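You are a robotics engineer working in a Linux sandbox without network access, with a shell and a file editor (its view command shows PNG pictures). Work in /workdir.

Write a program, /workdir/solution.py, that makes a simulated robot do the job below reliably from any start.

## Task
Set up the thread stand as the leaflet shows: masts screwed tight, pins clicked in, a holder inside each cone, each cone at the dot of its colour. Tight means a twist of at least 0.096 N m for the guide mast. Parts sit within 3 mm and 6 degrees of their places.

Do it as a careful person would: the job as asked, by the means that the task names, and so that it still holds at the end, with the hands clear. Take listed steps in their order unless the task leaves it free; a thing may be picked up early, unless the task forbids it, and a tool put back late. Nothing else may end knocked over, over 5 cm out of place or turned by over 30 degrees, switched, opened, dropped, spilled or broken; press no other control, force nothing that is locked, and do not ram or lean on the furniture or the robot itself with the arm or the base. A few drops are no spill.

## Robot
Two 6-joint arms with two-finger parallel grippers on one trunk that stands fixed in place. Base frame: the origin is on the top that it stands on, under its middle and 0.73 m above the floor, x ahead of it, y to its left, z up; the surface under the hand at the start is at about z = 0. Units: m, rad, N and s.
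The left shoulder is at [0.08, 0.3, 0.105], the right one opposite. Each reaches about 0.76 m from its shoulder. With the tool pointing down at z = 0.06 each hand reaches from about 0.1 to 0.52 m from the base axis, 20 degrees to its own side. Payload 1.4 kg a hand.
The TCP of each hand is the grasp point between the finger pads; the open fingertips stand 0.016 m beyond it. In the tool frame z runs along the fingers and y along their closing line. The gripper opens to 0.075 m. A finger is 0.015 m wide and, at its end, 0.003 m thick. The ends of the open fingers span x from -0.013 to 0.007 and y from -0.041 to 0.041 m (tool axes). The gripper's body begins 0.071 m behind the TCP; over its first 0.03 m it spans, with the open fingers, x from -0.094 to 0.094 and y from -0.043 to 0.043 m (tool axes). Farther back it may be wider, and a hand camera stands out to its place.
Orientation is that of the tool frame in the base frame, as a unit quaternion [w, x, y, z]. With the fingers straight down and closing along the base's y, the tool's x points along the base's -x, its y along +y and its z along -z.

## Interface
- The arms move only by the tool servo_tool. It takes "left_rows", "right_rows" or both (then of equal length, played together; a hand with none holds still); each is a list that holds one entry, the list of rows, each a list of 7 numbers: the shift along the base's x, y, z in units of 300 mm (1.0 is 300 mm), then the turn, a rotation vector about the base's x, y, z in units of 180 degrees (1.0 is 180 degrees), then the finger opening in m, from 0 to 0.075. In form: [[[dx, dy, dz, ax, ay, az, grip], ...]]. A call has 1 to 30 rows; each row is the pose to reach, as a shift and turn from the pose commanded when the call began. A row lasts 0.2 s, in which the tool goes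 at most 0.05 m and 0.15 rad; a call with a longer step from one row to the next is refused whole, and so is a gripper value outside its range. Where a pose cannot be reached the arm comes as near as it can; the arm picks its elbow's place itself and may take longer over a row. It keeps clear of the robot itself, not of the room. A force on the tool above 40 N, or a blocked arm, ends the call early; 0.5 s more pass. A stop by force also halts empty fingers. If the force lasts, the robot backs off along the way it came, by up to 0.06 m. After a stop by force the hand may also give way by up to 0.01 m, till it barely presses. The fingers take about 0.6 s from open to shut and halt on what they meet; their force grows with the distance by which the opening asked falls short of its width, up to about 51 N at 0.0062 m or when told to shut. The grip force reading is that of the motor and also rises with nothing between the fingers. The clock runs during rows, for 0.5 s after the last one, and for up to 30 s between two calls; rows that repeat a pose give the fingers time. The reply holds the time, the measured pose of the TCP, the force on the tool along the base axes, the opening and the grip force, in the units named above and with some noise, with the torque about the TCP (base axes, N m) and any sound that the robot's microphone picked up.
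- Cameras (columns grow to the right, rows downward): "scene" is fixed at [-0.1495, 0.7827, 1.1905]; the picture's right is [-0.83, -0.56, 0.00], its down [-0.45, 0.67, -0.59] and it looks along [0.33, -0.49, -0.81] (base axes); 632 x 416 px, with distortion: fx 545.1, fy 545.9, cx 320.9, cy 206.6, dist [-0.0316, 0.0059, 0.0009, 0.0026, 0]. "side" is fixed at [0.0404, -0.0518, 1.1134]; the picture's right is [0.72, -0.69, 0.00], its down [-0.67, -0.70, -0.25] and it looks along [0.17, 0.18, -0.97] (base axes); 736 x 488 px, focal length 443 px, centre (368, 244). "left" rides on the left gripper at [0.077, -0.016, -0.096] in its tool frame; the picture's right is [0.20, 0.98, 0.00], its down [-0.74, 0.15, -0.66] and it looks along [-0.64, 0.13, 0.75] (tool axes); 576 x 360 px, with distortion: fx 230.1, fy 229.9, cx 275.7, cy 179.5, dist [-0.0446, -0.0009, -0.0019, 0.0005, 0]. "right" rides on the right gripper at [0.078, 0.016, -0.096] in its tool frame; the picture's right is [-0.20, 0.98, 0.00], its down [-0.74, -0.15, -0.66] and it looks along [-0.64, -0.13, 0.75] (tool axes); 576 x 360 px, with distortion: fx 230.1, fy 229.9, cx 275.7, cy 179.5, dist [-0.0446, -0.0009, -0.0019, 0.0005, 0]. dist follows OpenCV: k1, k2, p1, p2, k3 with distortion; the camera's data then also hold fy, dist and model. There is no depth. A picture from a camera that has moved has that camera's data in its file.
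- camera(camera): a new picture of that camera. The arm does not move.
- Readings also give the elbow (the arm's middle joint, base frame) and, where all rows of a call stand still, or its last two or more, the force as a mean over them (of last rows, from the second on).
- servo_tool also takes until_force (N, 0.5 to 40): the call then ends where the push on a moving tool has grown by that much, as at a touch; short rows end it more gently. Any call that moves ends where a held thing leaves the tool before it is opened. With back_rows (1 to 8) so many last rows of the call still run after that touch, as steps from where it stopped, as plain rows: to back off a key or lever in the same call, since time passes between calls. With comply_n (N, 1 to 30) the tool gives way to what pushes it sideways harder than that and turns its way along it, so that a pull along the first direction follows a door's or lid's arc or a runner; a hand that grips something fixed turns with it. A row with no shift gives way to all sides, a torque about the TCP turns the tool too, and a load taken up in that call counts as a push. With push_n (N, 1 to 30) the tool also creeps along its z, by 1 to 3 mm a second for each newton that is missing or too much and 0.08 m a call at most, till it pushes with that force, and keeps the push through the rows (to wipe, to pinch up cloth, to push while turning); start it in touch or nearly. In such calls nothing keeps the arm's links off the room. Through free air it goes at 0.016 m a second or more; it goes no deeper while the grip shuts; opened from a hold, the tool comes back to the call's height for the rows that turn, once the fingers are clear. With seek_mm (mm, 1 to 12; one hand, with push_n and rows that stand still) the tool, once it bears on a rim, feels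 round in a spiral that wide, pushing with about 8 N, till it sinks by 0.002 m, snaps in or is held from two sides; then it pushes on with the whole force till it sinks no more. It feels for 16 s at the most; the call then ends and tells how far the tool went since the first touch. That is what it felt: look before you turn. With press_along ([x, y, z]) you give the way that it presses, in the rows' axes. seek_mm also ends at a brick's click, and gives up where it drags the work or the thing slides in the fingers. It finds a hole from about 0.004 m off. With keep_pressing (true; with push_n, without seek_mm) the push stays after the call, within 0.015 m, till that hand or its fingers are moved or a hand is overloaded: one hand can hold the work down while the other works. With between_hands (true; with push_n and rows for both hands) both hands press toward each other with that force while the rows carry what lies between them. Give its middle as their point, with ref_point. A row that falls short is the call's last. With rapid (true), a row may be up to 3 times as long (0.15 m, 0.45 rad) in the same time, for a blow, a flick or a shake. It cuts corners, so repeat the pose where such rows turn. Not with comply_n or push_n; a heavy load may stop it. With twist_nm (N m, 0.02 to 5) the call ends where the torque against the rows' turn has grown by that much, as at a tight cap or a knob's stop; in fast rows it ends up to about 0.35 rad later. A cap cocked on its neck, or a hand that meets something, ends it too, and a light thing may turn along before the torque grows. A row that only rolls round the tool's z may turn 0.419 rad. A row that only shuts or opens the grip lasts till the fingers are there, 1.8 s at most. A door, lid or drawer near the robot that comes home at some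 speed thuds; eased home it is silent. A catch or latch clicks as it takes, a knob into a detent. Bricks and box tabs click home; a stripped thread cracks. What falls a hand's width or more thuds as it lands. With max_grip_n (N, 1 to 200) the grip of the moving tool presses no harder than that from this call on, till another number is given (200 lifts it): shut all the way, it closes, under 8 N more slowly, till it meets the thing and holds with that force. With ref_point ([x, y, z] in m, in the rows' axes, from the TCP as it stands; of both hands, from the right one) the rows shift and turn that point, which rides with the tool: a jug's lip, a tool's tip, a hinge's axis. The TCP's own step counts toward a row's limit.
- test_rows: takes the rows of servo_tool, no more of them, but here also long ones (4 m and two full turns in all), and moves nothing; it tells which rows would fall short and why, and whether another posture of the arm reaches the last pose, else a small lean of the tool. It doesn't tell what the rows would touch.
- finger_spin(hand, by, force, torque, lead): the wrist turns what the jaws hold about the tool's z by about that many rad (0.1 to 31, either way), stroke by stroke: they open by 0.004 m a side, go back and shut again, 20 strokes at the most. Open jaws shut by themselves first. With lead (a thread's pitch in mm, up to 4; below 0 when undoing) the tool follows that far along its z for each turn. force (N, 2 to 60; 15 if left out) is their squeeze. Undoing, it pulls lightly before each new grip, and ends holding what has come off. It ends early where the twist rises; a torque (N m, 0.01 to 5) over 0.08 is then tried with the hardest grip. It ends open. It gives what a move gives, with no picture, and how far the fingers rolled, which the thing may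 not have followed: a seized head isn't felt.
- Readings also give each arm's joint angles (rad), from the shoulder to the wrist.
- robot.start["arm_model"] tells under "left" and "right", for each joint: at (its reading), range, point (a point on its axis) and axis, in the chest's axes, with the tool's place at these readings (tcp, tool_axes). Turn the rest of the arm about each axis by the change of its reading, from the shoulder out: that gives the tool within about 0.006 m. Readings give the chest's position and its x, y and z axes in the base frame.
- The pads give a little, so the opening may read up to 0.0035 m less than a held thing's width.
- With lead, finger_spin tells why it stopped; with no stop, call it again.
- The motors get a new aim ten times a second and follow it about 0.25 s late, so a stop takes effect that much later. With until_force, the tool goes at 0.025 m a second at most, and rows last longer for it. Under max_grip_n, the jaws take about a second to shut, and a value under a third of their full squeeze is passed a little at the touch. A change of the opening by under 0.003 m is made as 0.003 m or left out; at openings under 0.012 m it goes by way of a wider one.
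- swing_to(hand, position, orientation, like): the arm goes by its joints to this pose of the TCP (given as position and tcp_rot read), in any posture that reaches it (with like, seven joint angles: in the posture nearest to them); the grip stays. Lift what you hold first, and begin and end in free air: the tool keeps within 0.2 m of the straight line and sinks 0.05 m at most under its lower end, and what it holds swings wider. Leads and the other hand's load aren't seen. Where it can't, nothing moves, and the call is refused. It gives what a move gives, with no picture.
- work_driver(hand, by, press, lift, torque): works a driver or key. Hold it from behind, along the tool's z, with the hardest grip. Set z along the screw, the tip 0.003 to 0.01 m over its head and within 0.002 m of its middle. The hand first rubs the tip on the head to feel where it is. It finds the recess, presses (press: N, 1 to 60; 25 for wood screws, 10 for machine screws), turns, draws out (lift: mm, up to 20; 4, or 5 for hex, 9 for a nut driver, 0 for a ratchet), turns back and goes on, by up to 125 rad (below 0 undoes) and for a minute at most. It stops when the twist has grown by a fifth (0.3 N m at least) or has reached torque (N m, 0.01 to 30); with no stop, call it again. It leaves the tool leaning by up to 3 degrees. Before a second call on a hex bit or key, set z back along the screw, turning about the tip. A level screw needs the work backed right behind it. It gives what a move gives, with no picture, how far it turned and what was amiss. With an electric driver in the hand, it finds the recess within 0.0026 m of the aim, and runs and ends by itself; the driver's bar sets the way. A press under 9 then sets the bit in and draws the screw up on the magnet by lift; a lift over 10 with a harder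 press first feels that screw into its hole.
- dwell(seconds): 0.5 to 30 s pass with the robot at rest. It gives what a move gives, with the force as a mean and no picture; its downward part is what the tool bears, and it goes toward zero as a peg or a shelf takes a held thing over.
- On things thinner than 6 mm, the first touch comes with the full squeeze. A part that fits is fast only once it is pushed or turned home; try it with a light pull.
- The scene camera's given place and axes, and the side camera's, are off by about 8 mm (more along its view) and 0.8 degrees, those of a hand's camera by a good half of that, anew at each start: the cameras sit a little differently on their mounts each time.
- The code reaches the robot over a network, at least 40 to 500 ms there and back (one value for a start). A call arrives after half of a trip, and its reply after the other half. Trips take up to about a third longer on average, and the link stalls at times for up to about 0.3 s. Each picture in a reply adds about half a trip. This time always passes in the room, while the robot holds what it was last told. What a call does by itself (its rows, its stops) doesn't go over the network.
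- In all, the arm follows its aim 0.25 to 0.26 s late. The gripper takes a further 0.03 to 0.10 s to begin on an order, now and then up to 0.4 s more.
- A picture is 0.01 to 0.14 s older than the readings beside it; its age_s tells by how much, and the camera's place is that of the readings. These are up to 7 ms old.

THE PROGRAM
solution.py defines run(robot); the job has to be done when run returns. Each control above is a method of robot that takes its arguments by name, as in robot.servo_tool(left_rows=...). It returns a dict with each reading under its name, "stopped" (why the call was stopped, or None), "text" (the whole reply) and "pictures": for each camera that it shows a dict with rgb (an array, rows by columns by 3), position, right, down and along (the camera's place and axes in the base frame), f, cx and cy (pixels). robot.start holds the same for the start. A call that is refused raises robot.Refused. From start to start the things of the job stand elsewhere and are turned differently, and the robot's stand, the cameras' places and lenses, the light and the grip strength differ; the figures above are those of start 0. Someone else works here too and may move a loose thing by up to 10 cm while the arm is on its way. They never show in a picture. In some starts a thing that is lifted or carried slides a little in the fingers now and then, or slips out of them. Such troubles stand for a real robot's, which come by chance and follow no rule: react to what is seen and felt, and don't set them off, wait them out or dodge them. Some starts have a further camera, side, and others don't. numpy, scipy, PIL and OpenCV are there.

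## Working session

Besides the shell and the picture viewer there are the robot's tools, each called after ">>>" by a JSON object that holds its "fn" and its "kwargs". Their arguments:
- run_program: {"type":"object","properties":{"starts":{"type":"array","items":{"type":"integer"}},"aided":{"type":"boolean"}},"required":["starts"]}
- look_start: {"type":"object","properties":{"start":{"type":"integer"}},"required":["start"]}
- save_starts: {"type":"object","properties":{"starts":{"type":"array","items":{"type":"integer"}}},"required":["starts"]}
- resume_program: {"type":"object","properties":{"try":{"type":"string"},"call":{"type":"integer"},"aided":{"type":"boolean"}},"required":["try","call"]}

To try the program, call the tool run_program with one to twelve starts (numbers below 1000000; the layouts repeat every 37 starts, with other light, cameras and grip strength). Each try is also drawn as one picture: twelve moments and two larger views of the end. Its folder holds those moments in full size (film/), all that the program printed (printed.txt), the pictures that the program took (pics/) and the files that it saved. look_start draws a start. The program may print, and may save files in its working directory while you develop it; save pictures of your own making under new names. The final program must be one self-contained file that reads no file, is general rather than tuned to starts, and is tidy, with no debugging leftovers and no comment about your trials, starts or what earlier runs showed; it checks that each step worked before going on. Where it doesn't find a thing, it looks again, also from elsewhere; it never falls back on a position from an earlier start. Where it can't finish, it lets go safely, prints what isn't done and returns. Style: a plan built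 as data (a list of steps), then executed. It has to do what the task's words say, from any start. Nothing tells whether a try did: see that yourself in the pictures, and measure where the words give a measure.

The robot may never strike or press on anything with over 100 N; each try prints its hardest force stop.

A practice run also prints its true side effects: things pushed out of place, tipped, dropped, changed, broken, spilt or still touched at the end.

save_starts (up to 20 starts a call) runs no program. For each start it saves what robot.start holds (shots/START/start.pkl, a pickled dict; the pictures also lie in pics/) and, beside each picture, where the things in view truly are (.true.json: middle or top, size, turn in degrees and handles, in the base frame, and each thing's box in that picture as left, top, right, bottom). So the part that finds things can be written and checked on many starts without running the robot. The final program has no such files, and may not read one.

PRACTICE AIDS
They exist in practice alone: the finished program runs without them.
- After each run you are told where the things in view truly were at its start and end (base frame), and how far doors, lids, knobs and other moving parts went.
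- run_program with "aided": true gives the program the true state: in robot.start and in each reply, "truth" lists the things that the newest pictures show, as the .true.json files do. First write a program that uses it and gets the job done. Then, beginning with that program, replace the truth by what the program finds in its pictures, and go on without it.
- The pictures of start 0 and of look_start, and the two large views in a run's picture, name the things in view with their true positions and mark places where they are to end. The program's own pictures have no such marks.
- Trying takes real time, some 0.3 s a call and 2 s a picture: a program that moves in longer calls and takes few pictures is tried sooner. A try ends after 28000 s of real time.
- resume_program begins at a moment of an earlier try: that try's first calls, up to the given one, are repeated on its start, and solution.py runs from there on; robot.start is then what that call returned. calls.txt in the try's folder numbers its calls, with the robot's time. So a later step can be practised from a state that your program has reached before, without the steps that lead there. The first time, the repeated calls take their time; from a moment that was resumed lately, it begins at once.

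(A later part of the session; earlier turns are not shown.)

```bash
cd /workdir && cat src/e_parts.py
```

```text
# ---------------------------------------------------------------- the parts
# A part's frame lies in its foot, z along its axis. The bar lies along its x.

def beads(start, end, radius, pitch=None):
    """Spheres along a line: x, y, z and radius."""
    start, end = np.asarray(start, float), np.asarray(end, float)
    count = int(np.ceil(length(end - start) / (pitch or 1.3 * radius))) + 1
    return np.c_[np.linspace(start, end, count), np.full(count, radius)]


def rod_beads(rods):
    """Rods are rows of two ends and two radii."""
    return np.concatenate([beads(rod[:3], rod[3:6], (rod[6] + rod[7]) / 2) for rod in np.asarray(rods)])


@dataclass(eq=False)
class Shape:
    """A round part as a stack of frusta: lower z, upper z, lower radius, upper radius.

    drawn: the frusta whose outline shows in a picture, if not the same.
    finish: "dark", "white", "coloured" or "shiny".
    """
    name: str
    finish: str
    mass: float
    frusta: np.ndarray
    drawn: np.ndarray = None

    @property
    def height(self):
        return self.frusta[:, 1].max()

    @property
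    def middle(self):
        return Z * self.height / 2

    def radius(self, z):
        return np.interp(z, self.frusta[:, :2].ravel(), self.frusta[:, 2:].ravel())

    def level_of(self, width):
        """How far from its foot a tapered part has this width."""
        return np.interp(-width / 2, -self.frusta[:, 2:].ravel(), self.frusta[:, :2].ravel())

    def rods(self):
        return np.array([[0, 0, low, 0, 0, high, wide, narrow] for low, high, wide, narrow in self.frusta])

    def hulls(self):
        return [np.r_[circle(12) * wide + Z * low, circle(12) * narrow + Z * high] for low, high, wide, narrow in self.frusta]

    def core(self):
        """Points well inside the part, toward its ends."""
        return np.outer([0.2, 0.7], Z * self.height)

    def attitudes(self):
        """The ways in which it can rest: upright, then lying."""
        low, high, wide, narrow = self.frusta[np.diff(self.frusta[:, :2]).argmax()]
        lying = turn(2, np.arange(16) * np.pi / 8) @ turn(1, np.pi / 2 + np.arctan2(wide - narrow, high - low))
        return np.eye(4)[None], lying[:8], lying[8:]

    def outline(self, eyes):
        """For eyes in the part's frame: runs of three points on the outline, each point with
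        the piece of line that it stands for and a direction that leads out of the part."""
        toward, away, level = np.arctan2(eyes[:, 1:2], eyes[:, :1]), length(eyes[:, None, :2]), eyes[:, 2:]
        pieces = []
        for low, high, wide, narrow in self.frusta if self.drawn is None else self.drawn:
            slope = (narrow - wide) / (high - low)
            half = np.arccos(np.clip((wide + slope * (level - low)) / away, -1, 1))
            count = 3 * int(np.ceil((high - low) / 0.022))
            z = (low + (np.arange(count) + 0.5) / count * (high - low))[:, None]
            for side in (-1, 1):
                out = radial(toward + side * half)
                pieces.append((out * (wide + slope * (z - low)) + z * Z, (out * slope + Z) * (high - low) / count, out))
            count = 6 if wide > 8 * MM else 3
            for z, radius, way in ((low, wide, -1), (high, narrow, 1)):
                capped = (level - z) * way > 0
                arc = np.where(capped, np.pi - half, half)
                out = radial(toward + np.pi * capped + arc * (2 * np.arange(count) + 1 - count) / count)
                pieces.append((out * radius + z * Z, np.cross(Z, out) * radius * 2 * arc[..., None] / count, out + way * Z))
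        return [np.concatenate(column, 1) for column in zip(*(np.broadcast_arrays(*piece) for piece in pieces))]


class BoxShape(Shape):
    """A flat box that lies along its x."""

    def __init__(self, name, finish, mass, size):
        self.half = np.array(size) * MM / 2
        super().__init__(name, finish, mass, np.array([[0, 2 * self.half[2], self.half[1], self.half[1]]]))

    def rods(self):
        return np.array([[*(self.half * [-1, 0, 1]), *(self.half * [1, 0, 1]), self.half[1], self.half[1]]])

    def core(self):
        return self.half * lattice([-0.9, -0.45, 0.45, 0.9], [0], [1.5])

    def attitudes(self):
        return [turn(2, np.arange(0, np.pi, 0.035))]

    def hulls(self):
        return [box_corners(self.half * [low, -1, 0], self.half * [low + 0.25, 1, 2]) for low in np.arange(-1, 1, 0.25)]

    def outline(self, eyes):
        pieces = []
        for along, count in enumerate((24, 3)):
            steps = (2 * np.arange(count)[:, None] + 1 - count) / count * np.eye(3)[along]
            for side, level in itertools.product((-1, 1), repeat=2):
                faces = np.array([np.eye(3)[1 - along] * side, Z * level])
                facing = (eyes - self.middle) @ faces.T > abs(faces) @ self.half
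                shows = (facing[:, 0] != facing[:, 1])[:, None, None]
                piece = np.eye(3)[along] * 2 * self.half / count * (1, 5)[along]
                pieces.append(((steps + faces.sum(0)) * self.half + self.middle, piece * shows, faces.sum(0)))
        return [np.concatenate(column, 1) for column in zip(*(np.broadcast_arrays(*piece) for piece in pieces))]


class EyeletShape(BoxShape):
    """The white rings in the top of the bar, which tell its pose better than its edges do."""

    def outline(self, eyes):
        ring = np.tile(circle(12), (len(STATIONS), 1))
        middles = np.repeat(np.outer(STATIONS, X), 12, 0) + 2 * self.middle
        pieces = np.cross(Z, ring) * EYELET_RADIUS * np.pi / 6
        return [np.broadcast_to(column, (len(eyes), *ring.shape)) for column in (middles + ring * EYELET_RADIUS, pieces, ring)]


def millimetres(*rows):
    return np.array(rows) * MM


MAST = Shape("mast", "shiny", 0.08, millimetres([0, 16, 8.5, 8.5], [16, 135, 7.5, 7.5], [135, 150, 3, 3]),
             millimetres([0, 135, 7.6, 7.5], [135, 150, 3, 3]))
PIN = Shape("pin", "shiny", 0.025, millimetres([0, 60, 4, 4], [60, 68, 4, 2.2]), millimetres([0, 66, 3.9, 3.9]))
RODS = (MAST, PIN)
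HOLDER = Shape("holder", "dark", 0.01, millimetres([0, 28, 13, 9]))
CONE = Shape("cone", "coloured", 0.06, millimetres([0, 73, 24, 17], [73, 85, 10.5, 10]), millimetres([4, 73, 23.8, 17]))
BAR = BoxShape("guide bar", "dark", 0.06, (330, 16, 8))
EYELET_RADIUS = 4.9 * MM
# What shows best of a part that the hand holds.
TELLTALES = {MAST: Shape("collar", "shiny", 0, millimetres([0, 16, 8.3, 8.3])),
             PIN: Shape("plug", "dark", 0, millimetres([0, 12, 3.6, 3.7])),
             HOLDER: HOLDER, CONE: CONE, BAR: EyeletShape("eyelets", "white", 0, (330, 16, 8))}
RACK = BoxShape("rack of pins", "coloured", 0.05, (214, 32, 12))
RACK_HOLES = np.outer(np.arange(-2, 3), X * 0.045)
WOOD = 0.42 * np.exp(0.63j)


@dataclass(eq=False)
class Place:
    """Where a part may be let go; for a seat on the plate, in the plate's frame.

    mouth: how far above that the part comes free of the hole, stud or pin.
    """
    pose: np.ndarray
    mouth: float = 0.0
    on_plate: bool = False

    def now(self, locator):
        return locator.plate @ self.pose if self.on_plate else self.pose


def seats(points, level, mouth):
    return [Place(frame([x, y, level]), mouth, True) for x, y, _ in points]


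FASTENING_TRAVEL = 4 * MM
PIN_TOP = PIN.height - 12 * MM
SEATS = {MAST: seats(STUDS, FASTENING_TRAVEL, 10 * MM), PIN: seats(HOLES, FASTENING_TRAVEL - 12 * MM, 8 * MM),
         HOLDER: seats(HOLES, 0, PIN_TOP), CONE: seats(HOLES, 0, PIN_TOP),
         BAR: [Place(moved(turn(2, np.pi / 2), STUDS.mean(0) + 0.135 * Z), 15 * MM, True)]}


@dataclass(eq=False)
class Part:
    """mouth: how far it has to rise to come free. seat: its Place on the plate, and local its pose there."""
    shape: Shape
    pose: np.ndarray
    colour: complex = None
    mouth: float = 0.0
    seat: Place = None
    local: np.ndarray = None
    fastened: bool = False
    sureness: float = 0.0

    @property
    def foot(self):
        return self.pose[:3, 3]

    @property
    def axis(self):
        return self.pose[:3, 2]

    @property
    def middle(self):
        return carry(self.pose, self.shape.middle)

    @property
    def upright(self):
        return self.axis[2] > 0.8

    def rods(self):
        rods = self.shape.rods()
        return np.c_[carry(self.pose, rods[:, :3]), carry(self.pose, rods[:, 3:6]), rods[:, 6:]]


# ---------------------------------------------------------------- parts in pictures

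def likeness(view, colour):
    """How much each pixel is like this colour, or with None like dark plastic: 1 at the most, about 0 if unlike."""
    if colour not in view.likenesses:
        tint = cv2.GaussianBlur(view.tint, (0, 0), 0.7) @ [1, 1j]
        if colour is None:
            away = np.hypot(abs(tint + 0.02j) / 0.22, np.maximum(view.light + 1.3, 0) / 0.8)
        else:
            away = np.hypot(np.maximum(1 - (tint / colour).real, 0), 1.5 * (tint / colour).imag) * max(1, 0.7 / abs(colour) - 0.3)
        view.likenesses[colour] = (1 - np.log2(1 + np.minimum(away, 1.7))).astype(np.float32)
    return view.likenesses[colour]


def evidence(view, shape, colour, poses, blur, sharp):
    """For each pose: the pixels of its outline that the picture bears out, that are in sight, and all.

    The picture is probed blur pixels inside and outside the outline. sharp: a strong edge
    counts more than a faint one, which tells its place better than whether it is there.
    """
    eyes = carry(inverse(poses), view.eye)
    points, pieces, outward = shape.outline(eyes)
    sights = points - eyes[:, None]
    distance = length(sights)
    across = np.cross(pieces, sights) * (view.focal[0] / distance ** 2)[..., None]
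    weight = length(across)
    step = unit(across) * (np.sign(dot(across, outward)) * blur * distance / view.focal[0])[..., None]
    inner, outer = view.project(carry(poses, points - step)), view.project(carry(poses, points + step))
    seen = np.minimum(*(sample(view.depth, pixels, cv2.INTER_NEAREST) for pixels in (inner, outer))) > distance
    image = {"shiny": view.log_rgb, "white": view.light}.get(shape.finish)
    image = np.atleast_3d(likeness(view, colour) if image is None else image)
    inside, outside = (sample(image, pixels).reshape(len(poses), -1, 3, image.shape[2]) for pixels in (inner, outer))
    steps = inside - outside
    if shape.finish == "shiny":
        contrast = (length(steps - 0.6 * steps.mean(-1, keepdims=True)).min(2) / 0.06) ** 2
        fit = (np.log1p(contrast) / 3 if sharp else contrast / (contrast + 1)) * (abs(chroma(inside.mean(2))) < 0.55)
    else:
        fit = np.tanh(steps / (0.7 if sharp else 0.4)).mean((2, 3))
    runs = weight.reshape(len(poses), -1, 3).sum(2)
    in_sight = runs * seen.reshape(len(poses), -1, 3).all(2)
    return np.array([(fit * in_sight).sum(1), in_sight.sum(1), runs.sum(1)])


def support(views, shape, colour, poses, blur=1.2, sharp=False):
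    """The evidence of several views together."""
    total = np.zeros((3, len(poses)))
    middles = carry(poses, shape.middle)
    for view in views:
        ahead = unit(middles - view.eye) @ view.pose[:3, 2]
        near = np.flatnonzero((ahead > 0.45) & (length(middles - view.eye) < 0.5))
        for first in range(0, len(near), 2000):
            batch = near[first:first + 2000]
            total[:, batch] += evidence(view, shape, colour, poses[batch], blur, sharp)
    return total


def share(total, doubt=30):
    """The share of the outline in sight that is borne out; little to go by counts against it."""
    return total[0] / (total[1] + doubt)


def best_pose(views, part, moves, spreads, chance):
    """Fit a part to pictures. moves(steps) gives poses for steps that are about spreads in size.

    Gives the pose and its merit.
    """
    middle, cover = np.zeros(len(spreads)), np.eye(len(spreads))
    widest = 1.5 if part.shape.finish == "shiny" else 3
    for blur in (3, 2.2, 1.5, 1.2, 1.1, 1.0):
        steps = np.r_[[middle], chance.multivariate_normal(middle, cover, 60 * len(spreads))]
        good, in_sight, _ = support(views, part.shape, part.colour, moves(steps * spreads), min(blur, widest), blur < 1.5)
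        merit = good - 0.25 * in_sight - 2 * np.log1p(steps ** 2).sum(1)
        best = steps[np.argsort(-merit)[:6 * len(spreads)]]
        middle, cover = best.mean(0), 1.5 * np.cov(best.T) + 0.1 * cover
    return moves(middle[None] * spreads)[0], merit.max()


class Finder:
    """Finds the parts that rest on the table in pictures whose poses are known."""

    def __init__(self, locator, chance):
        self.locator, self.chance = locator, chance

    def rested(self, shape, middles, attitudes):
        """Poses with these attitudes, their middles over middles, let down on what is under them."""
        poses = moved(attitudes, middles - carry(attitudes, shape.middle))
        corners = carry(poses, np.concatenate(shape.hulls()))
        return moved(poses, Z * (self.locator.floor(corners) - corners[..., 2]).max(-1)[..., None])

    def fit(self, views, part, reach):
        """Bring the pose of a resting part into line with the pictures; gives the evidence."""
        shape, start = part.shape, part.pose
        middle, attitude = part.middle, frame(0 * Z, start[:3, :3])
        spreads = np.array([reach, reach, 0, 0, 0, 0])
        if shape in (BAR, RACK):
            spreads[[2, 5]] = reach * (shape is BAR), 4 * reach
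        elif part.seat:
            spreads = np.array([0, 0, reach * (shape.finish != "shiny"), 0.04, 0.04, 0])
        elif not part.mouth and not (shape.finish == "shiny" and part.upright):
            astride = np.ptp(self.locator.floor(carry(start, np.concatenate(shape.hulls()) * [1.15, 1.15, 1]))) > 0
            spreads[3:] = 0.25 * astride, 0.25 * astride, 0.15 * (not part.upright)

        def moves(steps):
            steps = steps @ np.eye(6)[spreads > 0]
            if shape in (BAR, RACK) or part.mouth:
                return nudge(start, steps)
            return self.rested(shape, middle + steps[:, :3], nudge(attitude, steps * [0, 0, 0, 1, 1, 1]))

        part.pose, _ = best_pose(views, part, moves, spreads[spreads > 0], self.chance)
        if part.seat:
            part.local = inverse(self.locator.plate) @ part.pose
        return support(views, shape, part.colour, part.pose[None])[:, 0]

    def search(self, views, shape, colour, cells, taken):
        """The parts of one kind that the pictures show over cells, the surest first.

        taken: the parts that are known already.
        """
        if shape.finish == "shiny":
            return self.pick_out(views, shape, colour, [frame(cells + Z * self.locator.floor(cells)[:, None])], taken, 1.5)
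        images = [cv2.dilate(likeness(view, colour), np.ones((4, 4), np.uint8)) for view in views]

        def filled(points):
            like, count = 0, 0.1
            for view, image in zip(views, images):
                seen = view.sees(points) & (length(points - view.eye) < 0.5)
                like, count = like + seen * np.maximum(sample(image, view.project(points)), 0), count + seen
            return (like + 0.038) / count

        cells = cells + Z * self.locator.floor(cells)[:, None]
        levels = {shape.height / 2, shape.radius(shape.height / 2)}
        cells = cells[np.max([filled(cells + Z * level) for level in levels], 0) > 0.42]
        families = []
        for attitudes in shape.attitudes():
            cores = carry(moved(attitudes, -carry(attitudes, shape.middle) * [1, 1, 0]), shape.core())
            cores[..., 2] -= (np.concatenate(shape.hulls()) @ attitudes[:, 2, :3].T).min(0)[:, None]
            likely = np.argwhere(filled(cells[:, None, None] + cores).min(2) > 0.3)
            likely = likely[self.chance.permutation(len(likely))[:5000]]
            families.append(self.rested(shape, cells[likely[:, 0]], attitudes[likely[:, 1]]))
        return self.pick_out(views, shape, colour, families, taken, 3)

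    def pick_out(self, views, shape, colour, families, taken, blur):
        """Fit the best poses of each family, and keep those that are borne out and leave each other room."""
        fitted = []
        for poses in families:
            scores = share(support(views, shape, colour, poses, blur))
            middles = carry(poses, shape.middle)
            for _ in range(8):
                if not len(scores) or scores.max() < 0.35:
                    break
                part = Part(shape, poses[scores.argmax()], colour)
                scores[length(middles - part.middle) < max(0.02, shape.height / 3)] = 0
                if not any(clash(part, other) for other in taken):
                    part.sureness = share(self.fit(views, part, 3 * MM)) + 0.04 * part.upright
                    fitted.append(part)
        found = []
        for part in sorted(fitted, key=lambda part: -part.sureness):
            if part.sureness > 0.35 and not any(clash(part, other) for other in found):
                found.append(part)
        return found


def clash(part, other):
    """Whether two parts would take the same room."""
    mine, theirs = rod_beads(part.rods()), rod_beads(other.rods())
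    return (length(mine[:, None, :3] - theirs[:, :3]) < 0.75 * (mine[:, 3:] + theirs[:, 3])).any()
```

```bash
cd /workdir && cat src/f_plan.py src/g_arm.py
```

```text
# ---------------------------------------------------------------- keeping clear

def finger_spheres():
    rows = []
    for z in np.array([14.5, 8, 0, -9, -19, -30, -42, -55]) * MM:
        front, back, thick = (np.interp(-z, -FINGER[:, 0], column) for column in FINGER.T[1:])
        radius = thick / 2
        rows.append(beads([front - radius, radius, z], [back + 0.6 * radius, radius, z], radius, 1.6 * radius + 3 * MM))
    return np.concatenate(rows)


def part_spheres(shape):
    if shape is BAR:
        return rod_beads(shape.rods())
    spheres = []
    for low, high, wide, narrow in shape.frusta:
        if wide < 9 * MM:
            spheres.append(beads(Z * (low + wide), Z * (high - wide), wide, 9 * MM))
            continue
        for z in np.linspace(low + 4 * MM, high - 4 * MM, int((high - low) / 0.022) + 2):
            spheres.append(np.c_[circle(8) * (shape.radius(z) - 3 * MM) + Z * z, np.full(8, 4 * MM)])
    return np.concatenate(spheres)


FINGER_SPHERES = finger_spheres()
PALM_SPHERES = np.concatenate([beads([-0.081, y, -0.075], [-0.008, y, -0.075], 0.016, 0.025) for y in span(0.031, 0.031)]
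                              + [beads([-0.044, 0, -0.11], [-0.044, 0, -0.17], 0.033)])
# The links as rods: the frame that carries them, their ends and their radius.
LINK_RODS = ((1, 0.1 * Z, UPPER_ARM * Z, 0.046), (2, FOREARM * Z, FOREARM, 0.04), (3, 0 * Z, -WRIST * Z, 0.045),
             (4, 0 * X, 0.055 * X, 0.036))


def hand_spheres(hand, opening):
    finger = FINGER_SPHERES + [0, opening / 2, 0, 0]
    lens = np.array([0.086, -0.018 * HANDS[hand], -0.11])
    return np.concatenate([finger, finger * [1, -1, 1, 1], PALM_SPHERES, [[*lens, 0.022]],
                           beads([-0.01, 0, -0.125], lens + [-0.02, 0, -0.008], 0.014, 0.02)])


def arm_rods(frames):
    """An arm with its hand as rods, with room to spare."""
    hand = ((6, [-0.044, 0, -0.19], [-0.044, 0, -0.06], 0.07), (6, [-0.02, 0, -0.06], [-0.01, 0, 0.016], 0.055),
            (6, [0, 0, -0.115], [0.1, 0, -0.115], 0.035))
    rods = []
    for link, start, end, radius in LINK_RODS + hand:
        start, end = carry(frames[link], start), carry(frames[link], end)
        cap = unit(end - start) * radius * (link < 6)
        rods.append([*(start - cap), *(end + cap), radius, radius])
    return rods


def box(pose, low, high):
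    """A box as its middle's pose and its half size."""
    low, high = np.asarray(low, float), np.asarray(high, float)
    return pose @ frame((low + high) / 2), (high - low) / 2


class Obstacles:
    """Rods (two ends, two radii) and boxes."""

    def __init__(self, rods, boxes):
        rods = np.array(rods, np.float32)
        self.start, self.size = rods[:, :3], length(rods[:, 3:6] - rods[:, :3])
        self.way, self.wide, self.taper = unit(rods[:, 3:6] - rods[:, :3]), rods[:, 6], rods[:, 7] - rods[:, 6]
        into = inverse(np.array([pose for pose, _ in boxes])).astype(np.float32)
        self.box_axes = np.transpose(into[:, :3, :3], (1, 0, 2)).reshape(-1, 3)
        self.box_shift = into[:, :3, 3].T.reshape(-1, 1)
        self.box_half = np.array([half for _, half in boxes], np.float32).T.reshape(-1, 1)

    def distance(self, points):
        flat = points.reshape(-1, 3).astype(np.float32).T
        along = self.way @ flat - dot(self.start, self.way)[:, None]
        square = (flat * flat).sum(0) - 2 * self.start @ flat + dot(self.start, self.start)[:, None]
        near = np.clip(along, 0, self.size[:, None])
        aside = np.sqrt(np.maximum(square - along * along, 0)) - self.wide[:, None] - near * (self.taper / self.size)[:, None]
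        rods = (np.maximum(aside, 0) ** 2 + (along - near) ** 2).min(0)
        outside = np.maximum(abs(self.box_axes @ flat + self.box_shift) - self.box_half, 0) ** 2
        boxes = outside.reshape(3, -1, flat.shape[1]).sum(0).min(0)
        return np.sqrt(np.minimum(rods, boxes)).reshape(points.shape[:-1])


def trunk(hand):
    """The fixed parts of the robot, and the room that it keeps round the foot of this arm."""
    root = arm_root(hand) * [1, 1, 0]
    rods = [[0, 0, 0, 0, 0, 0.048, 0.052, 0.052], [0, 0, 0, 0, 0, 0.1, 0.033, 0.033], [0, 0, 0.1, -0.162, 0, 0.555, 0.02, 0.02],
            [*root, *(root + 0.115 * Z), 0.061, 0.061]]
    return Obstacles(rods, [box(frame(root), [-0.042, -0.103, 0], [0.042, 0.103, 0.056])])


class Room:
    """The room that one arm has, with its fingers so far open and perhaps a part in them.

    The hand is to stay above the level lid.
    """

    def __init__(self, arm, obstacles, opening, shape=None, in_hand=None, lid=-1.0):
        self.arm, self.obstacles, self.trunk, self.lid = arm, obstacles, trunk(arm.hand), lid
        spheres = hand_spheres(arm.hand, opening)
        spheres[2 * len(FINGER_SPHERES):, 3] += 3 * MM
        if shape is not None:
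            held = part_spheres(shape)
            spheres = np.r_[spheres, np.c_[carry(in_hand, held[:, :3]), held[:, 3]]]
        arm_bodies = [(link, beads(start, end, radius)) for link, start, end, radius in LINK_RODS]
        self.bodies = arm_bodies + [(6, spheres)]
        self.outer_bodies = arm_bodies[2:] + [(6, hand_spheres(arm.hand, OPEN))]

    @staticmethod
    def spheres(bodies, frames):
        return (np.concatenate([carry(frames[:, link], spheres[:, :3]) for link, spheres in bodies], 1),
                np.concatenate([spheres[:, 3] for _, spheres in bodies]))

    def own_gaps(self, postures):
        """The gaps to the robot itself, which goes by what its motors count."""
        frames = links(self.arm.hand, self.arm.counted(postures))
        points, radii = self.spheres(self.outer_bodies, frames)
        upper = carry(inverse(frames[:, 1]), points)
        upper[..., 2] -= np.clip(upper[..., 2], 0, UPPER_ARM)
        return (np.minimum(self.trunk.distance(points), length(upper) - 0.035) - radii).min(1)

    def gaps(self, postures):
        """For each posture: the least gap between the arm and anything else, and its height over the lid."""
        gaps = [np.zeros((0, 2))]
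        for first in range(0, len(postures), 48):
            batch = postures[first:first + 48]
            points, radii = self.spheres(self.bodies, self.arm.locator.stand @ links(self.arm.hand, batch))
            over = (points[..., 2] - radii)[:, len(self.bodies[0][1]):].min(1) - self.lid
            gaps.append(np.c_[np.minimum((self.obstacles.distance(points) - radii).min(1), self.own_gaps(batch) - 2 * MM), over])
        return np.concatenate(gaps)

    def clearance(self, postures):
        return self.gaps(postures).min(1)

    def route(self, start, goal, margin=0.015):
        """Postures from start to goal that keep the margin; near both ends less will do."""
        ends = np.array([start, goal])
        least = self.gaps(ends) - [2 * MM, 0.02]

        def clear(postures):
            near = least + [0.08, 0.14] * abs(postures[:, None] - ends).max(2)[..., None]
            return (self.gaps(postures) >= np.minimum([margin, 0], near.min(1))).all(1)

        def leg(a, b):
            return np.linspace(a, b, int(length((b - a) * JOINT_SWEEP) / 0.012) + 2)

        if clear(leg(start, goal)).all():
            return ends
        chance = np.random.default_rng(0)
        for scatter in (0.15, 0.3, 0.5):
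            share = np.clip(chance.uniform(-0.4, 1.4, (260, 1)), 0, 1)
            nodes = start + share * (goal - start) + chance.normal(size=(260, 6)) * scatter * [0.7, 1, 1, 1.3, 1, 1.3]
            nodes -= chance.uniform(0, 2 * scatter, (260, 1)) * [0, 1, 0, 0, 0, 0]
            nodes = nodes[self.arm.room(nodes) > 0.03]
            nodes = np.r_[ends, nodes[clear(nodes)][:70]]
            costs = length((nodes[:, None] - nodes) * JOINT_SWEEP) + 0.03
            checked = set()
            for _ in range(400):
                total, before = dijkstra(costs, indices=0, return_predecessors=True)
                if np.isinf(total[1]):
                    break
                chain = [1]
                while chain[0]:
                    chain.insert(0, before[chain[0]])
                for a, b in zip(chain, chain[1:]):
                    if (a, b) not in checked and not clear(leg(nodes[a], nodes[b])).all():
                        costs[a, b] = costs[b, a] = 0
                        break
                    checked.add((a, b))
                else:
                    return nodes[chain]
        raise Trouble(f"the {self.arm.hand} arm finds no free way")


JOINT_SWEEP = np.array([0.45, 0.45, 0.4, 0.27, 0.22, 0.12])


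def eased(corners, pace=0.045):
    """Rows along a route that start and end gently, and slow down at its corners."""
    rows = []
    for a, b in zip(corners, corners[1:]):
        count = int(max(length((b - a) * JOINT_SWEEP) / pace, abs(b - a).max() / 0.12) * 1.25) + 2
        part = np.arange(1, count + 1) / count
        rows.append(a + (b - a) * (part + part * part * (3 - 2 * part))[:, None] / 2)
    return np.concatenate(rows)


STUD_HEIGHT = 0.014
# Levels are known better than places, so the hands may come this much nearer to what is under them.
GRAZE = 2.5 * MM
# Where the hands don't go, reckoned from the mat: the leaflet behind it, and the walls.
SURROUNDINGS = [(frame([0.19, 0, 0]) @ turn(1, 0.2), [0, -0.24, -0.1], [0.3, 0.24, 0.3]),
                (np.eye(4), [0.38, -2, 0], [1, 2, 2]), (np.eye(4), [-2, -1, 0], [2, -0.65, 2])]
# The same before the mat is found, reckoned from the robot.
UNKNOWN = [(np.eye(4), [0.47, -2, 0], [1, 2, 2]), (np.eye(4), [-2, -1, 0], [2, -0.46, 2])]


class World:
    """What stands on the table, as far as it is known."""

    def __init__(self, locator, arms):
        self.locator, self.arms = locator, arms
        self.parts, self.fittings = [], []
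        self.mat_known = False

    def rods(self, hand, without=(), parked=False):
        locator = self.locator
        rods = [[*stud, *(stud + Z * STUD_HEIGHT), 4 * MM, 4 * MM] for stud in carry(locator.plate, STUDS)]
        rods += [[*(arm_root(side) * [1, 1, 0]), *arm_root(side), 0.04, 0.04] for side in HANDS]
        rods += [[0, 0, 0, 0, 0, 0.05, 0.048, 0.048], [0, 0, 0.1, -0.162, 0, 0.555, 0.02, 0.02]]
        for other in self.arms.values():
            if other.hand != hand:
                rods += arm_rods(locator.stand @ links(other.hand, other.rest if parked else other.joints))
        return np.array(rods + self.fittings + [rod for part in self.parts if part not in without for rod in part.rods()])

    def obstacles(self, hand, without=(), parked=False):
        mat, plate = self.locator.mat, self.locator.plate
        boxes = [box(np.eye(4), [-2, -2, -1], [2, 2, -GRAZE])]
        boxes += [box(frame(arm_root(side) * [1, 1, 0]), [-0.041, -0.102, -0.1], [0.041, 0.102, 0.02]) for side in HANDS]
        if self.mat_known:
            boxes += [box(pose, np.r_[-half, -0.1], np.r_[half, -GRAZE]) for pose, half in ((mat, MAT_HALF), (plate, PLATE_HALF))]
            boxes += [box(mat @ pose, low, high) for pose, low, high in SURROUNDINGS]
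        else:
            boxes += [box(*corners) for corners in UNKNOWN]
        return Obstacles(self.rods(hand, without, parked), boxes)


# ---------------------------------------------------------------- moving an arm

FRICTION_LAG = np.array([5, 14, 13, 10, 9, 11]) * 1e-3
STIFFNESS = np.array([80, 80, 80, 10, 10, 5])
ROW_SHIFT, ROW_TURN = 0.045, 0.14


def blend(start, end, parts):
    """Poses at these parts of the straight way from start to end."""
    return nudge(start, twist(start, end) * np.asarray(parts)[:, None])


class Arm:
    """One arm, moved in terms of where its hand truly is."""

    def __init__(self, robot, hand, eyes):
        self.robot, self.hand, self.eyes, self.locator = robot, hand, eyes, eyes.locator
        self.stance = Stance(posture(hand, read_pose(robot.start, hand)), np.zeros(6))
        self.aim, self.aim_known = self.stance.q, False
        self.lag = FRICTION_LAG.copy()
        self.grip, self.bias, self.load_at = OPEN, np.zeros(6), 0 * Z
        self.rest, self.held, self.in_hand = self.stance.q, None, None
        self.way_out, self.width, self.heard_click = None, OPEN, False
        self.read(robot.start)

    @property
    def joints(self):
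        return self.locator.true_joints(self.hand, self.stance)

    @property
    def tool(self):
        return self.tool_at(self.joints)

    def tool_at(self, joints):
        return self.locator.stand @ forward(self.hand, joints)

    def solve(self, tools):
        return posture(self.hand, inverse(self.locator.stand) @ tools)

    def counted(self, joints):
        """What the motors count in these postures."""
        return joints - self.locator.joint_error(self.hand, Stance(joints, np.zeros(6), self.stance.load))

    def room(self, joints):
        """How far postures are from the limits, both truly and as the motors count."""
        return np.minimum(joint_room(joints), joint_room(self.counted(joints)))

    def take(self, part, in_hand):
        """Note what the hand holds, and its pose in the tool's frame."""
        self.held, self.in_hand, self.width = part, in_hand, self.stance.opening
        self.stance.load, self.load_at = (part.shape.mass, carry(in_hand, part.shape.middle)) if part else (0.0, 0 * Z)

    def has_hold(self):
        return self.stance.opening > self.held.shape.frusta[:, 2].min() * 0.8

    def check_hold(self):
        """Bring the pose of what is held up to date. A tapered part that slides lets the fingers close further."""
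        part = self.held
        if not part:
            return
        if self.has_hold() and part.shape in (HOLDER, CONE):
            slide = part.shape.level_of(self.stance.opening) - part.shape.level_of(self.width)
            if slide > 2 * MM:
                self.take(part, self.in_hand @ frame(-slide * Z))
        part.pose = self.tool @ self.in_hand
        if not self.has_hold():
            raise Trouble(f"the {part.shape.name} has slipped out of the fingers")

    def read(self, reply):
        self.reply = reply
        self.heard_click |= any("heard" in line and ("snap" in line or "click" in line) for line in reply["text"].splitlines())
        q = posture(self.hand, read_pose(reply, self.hand))
        pull = (self.aim - self.bias if self.aim_known else 2 * q - self.stance.q) - q
        self.stance.heading = np.where(abs(pull) > 0.003, np.sign(pull), self.stance.heading)
        self.stance.q, self.stance.opening = q, reply[self.hand + "_grip_width"]
        if not self.aim_known:
            self.aim = q + self.bias + self.lag * self.stance.heading
        return reply

    def send(self, aims, grip=None, **options):
        """Command these joint angles as rows, as many calls as it takes."""
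        self.grip = self.grip if grip is None else float(np.clip(grip, 0, OPEN))
        poses, stride = [forward(self.hand, self.aim)], 3 if options.get("rapid") else 1
        for pose in forward(self.hand, aims):
            step = twist(poses[-1], pose)
            count = int(max(length(step[:3]) / ROW_SHIFT, length(step[3:]) / ROW_TURN) / stride) + 1
            poses.extend(blend(poses[-1], pose, np.arange(1, count + 1) / count))
        for first in range(0, len(poses) - 1, 30):
            part = np.array(poses[first + 1:first + 31])
            rows = np.c_[twist(poses[first], part) / ([0.3] * 3 + [np.pi] * 3), np.full(len(part), self.grip)]
            try:
                reply = self.robot.servo_tool(**{self.hand + "_rows": [rows.tolist()]}, **options)
            except self.robot.Refused as refusal:
                raise Trouble(f"the {self.hand} arm refused a move: {refusal}") from None
            self.aim = posture(self.hand, part[-1])
            short = bool(reply["stopped"]) or "out of reach" in reply["text"]
            if short or {"push_n", "comply_n"} & set(options):
                self.aim_known = False
            self.read(reply)
            if short:
                break
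        return self.reply

    def hold(self, rows, grip=None, **options):
        return self.send(np.tile(self.aim, (rows, 1)), grip, **options)

    def anchor(self):
        """Command the present pose outright, so that it is known what later rows start from."""
        if self.aim_known:
            return
        pose = forward(self.hand, self.aim)
        *xyz, w = Rotation.from_matrix(pose[:3, :3]).as_quat().tolist()
        try:
            reply = self.robot.swing_to(hand=self.hand, position=pose[:3, 3].tolist(), orientation=[w, *xyz],
                                        like=list(self.reply[self.hand + "_joint angles"]))
        except self.robot.Refused:
            return
        self.aim_known = not reply["stopped"]
        self.read(reply)

    def strain(self, joints, force, point):
        """How far the soft joints have to be led for a point of the hand to exert a force."""
        frames = self.locator.stand @ links(self.hand, joints)
        levers = joint_twists(frames, carry(frames[..., 6, :, :], point))[..., :3, :]
        return (np.asarray(force, float)[..., None] * levers).sum(-2) / STIFFNESS

    def follow(self, path, rest=0, grip=None, force=0 * Z, point=0 * Z, **options):
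        """Go through true postures, a row each, while point pushes with force.

        Each joint is led by the lag that friction gives it and by what the load bends it.
        """
        here, heading = self.joints, self.stance.heading
        lead, aims = np.clip(self.aim - self.bias - self.stance.q, -1.5 * self.lag, 1.5 * self.lag), []
        for joints in path:
            going = abs(joints - here) > 0.0015
            way = np.where(going, np.sign(joints - here), heading)
            lead = np.where(going, way * self.lag, lead)
            here, heading = np.where(going, joints, here), way
            stance = Stance(joints - self.locator.joint_error(self.hand, self.stance), heading, self.stance.load)
            aims.append(joints - self.locator.joint_error(self.hand, stance) + lead)
        bias = self.strain(path, Z * 9.81 * self.stance.load, self.load_at) + self.strain(path, force, point)
        aims = np.clip(aims + bias, LOWEST, HIGHEST)
        start, self.bias = self.stance.q, bias[-1]
        reply = self.send(np.r_[aims, np.tile(aims[-1], (rest, 1))], grip, **options)
        if self.aim_known and not options and not np.any(force):
            behind = (self.aim - self.bias - self.stance.q) * heading
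            telling = (abs(self.stance.q - start) > 0.02) & (behind > 0) & (behind < 3 * FRICTION_LAG)
            self.lag += 0.15 * telling * (behind - self.lag)
        return reply

    def glide(self, goal, pace=0.012, **options):
        """Take the hand straight to a pose, by pace metres a row."""
        step = twist(self.tool, goal)
        count = int(max(length(step[:3]) / pace, length(step[3:]) / 0.08)) + 1
        path = self.solve(blend(self.tool, goal, np.arange(1, count + 1) / count))
        if joint_room(path).min() < -0.1:
            raise Trouble(f"the {self.hand} hand cannot reach that far")
        return self.follow(path, **options)

    def miss(self, goal, point):
        """By how much a point of the hand is off its goal; a tilt counts as 3 cm a radian."""
        shift = (carry(self.tool, point) - carry(goal, point)) * [1, 1, 0.4]
        return np.hypot(length(shift), 0.03 * length(twist(self.tool, goal)[3:]))

    def settle(self, goal, tolerance, point=np.zeros(3), tries=6):
        """Nudge the joints until a point of the hand is within tolerance of its place at goal."""
        for _ in range(tries):
            if self.miss(goal, point) < tolerance:
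                break
            frames = self.locator.stand @ links(self.hand, self.joints)
            levers = joint_twists(frames, carry(frames[6], point)) * np.c_[[1, 1, 0.4, 0.03, 0.03, 0.03]]
            wanted = levers @ (self.solve(goal) - self.joints)
            options = []
            for chosen in itertools.product((0, 1), repeat=6):
                step = np.linalg.lstsq(np.r_[levers * chosen, 0.01 * np.eye(6)], np.r_[wanted, np.zeros(6)], rcond=None)[0]
                jerk = length(levers.T) * chosen * np.where(step * self.stance.heading > 0, 0.002, 0.003)
                if any(chosen):
                    options.append((length(levers @ step - wanted) ** 2 + jerk @ jerk, step.tolist()))
            step = np.array(min(options)[1])
            behind = (self.aim - self.bias - self.stance.q) * np.sign(step)
            lead = np.where(behind > 0.6 * self.lag, behind, self.lag) * np.sign(step)
            self.send([np.where(abs(step) > 1e-4, self.stance.q + self.bias + step + lead, self.aim)])
        return self.miss(goal, point)
```

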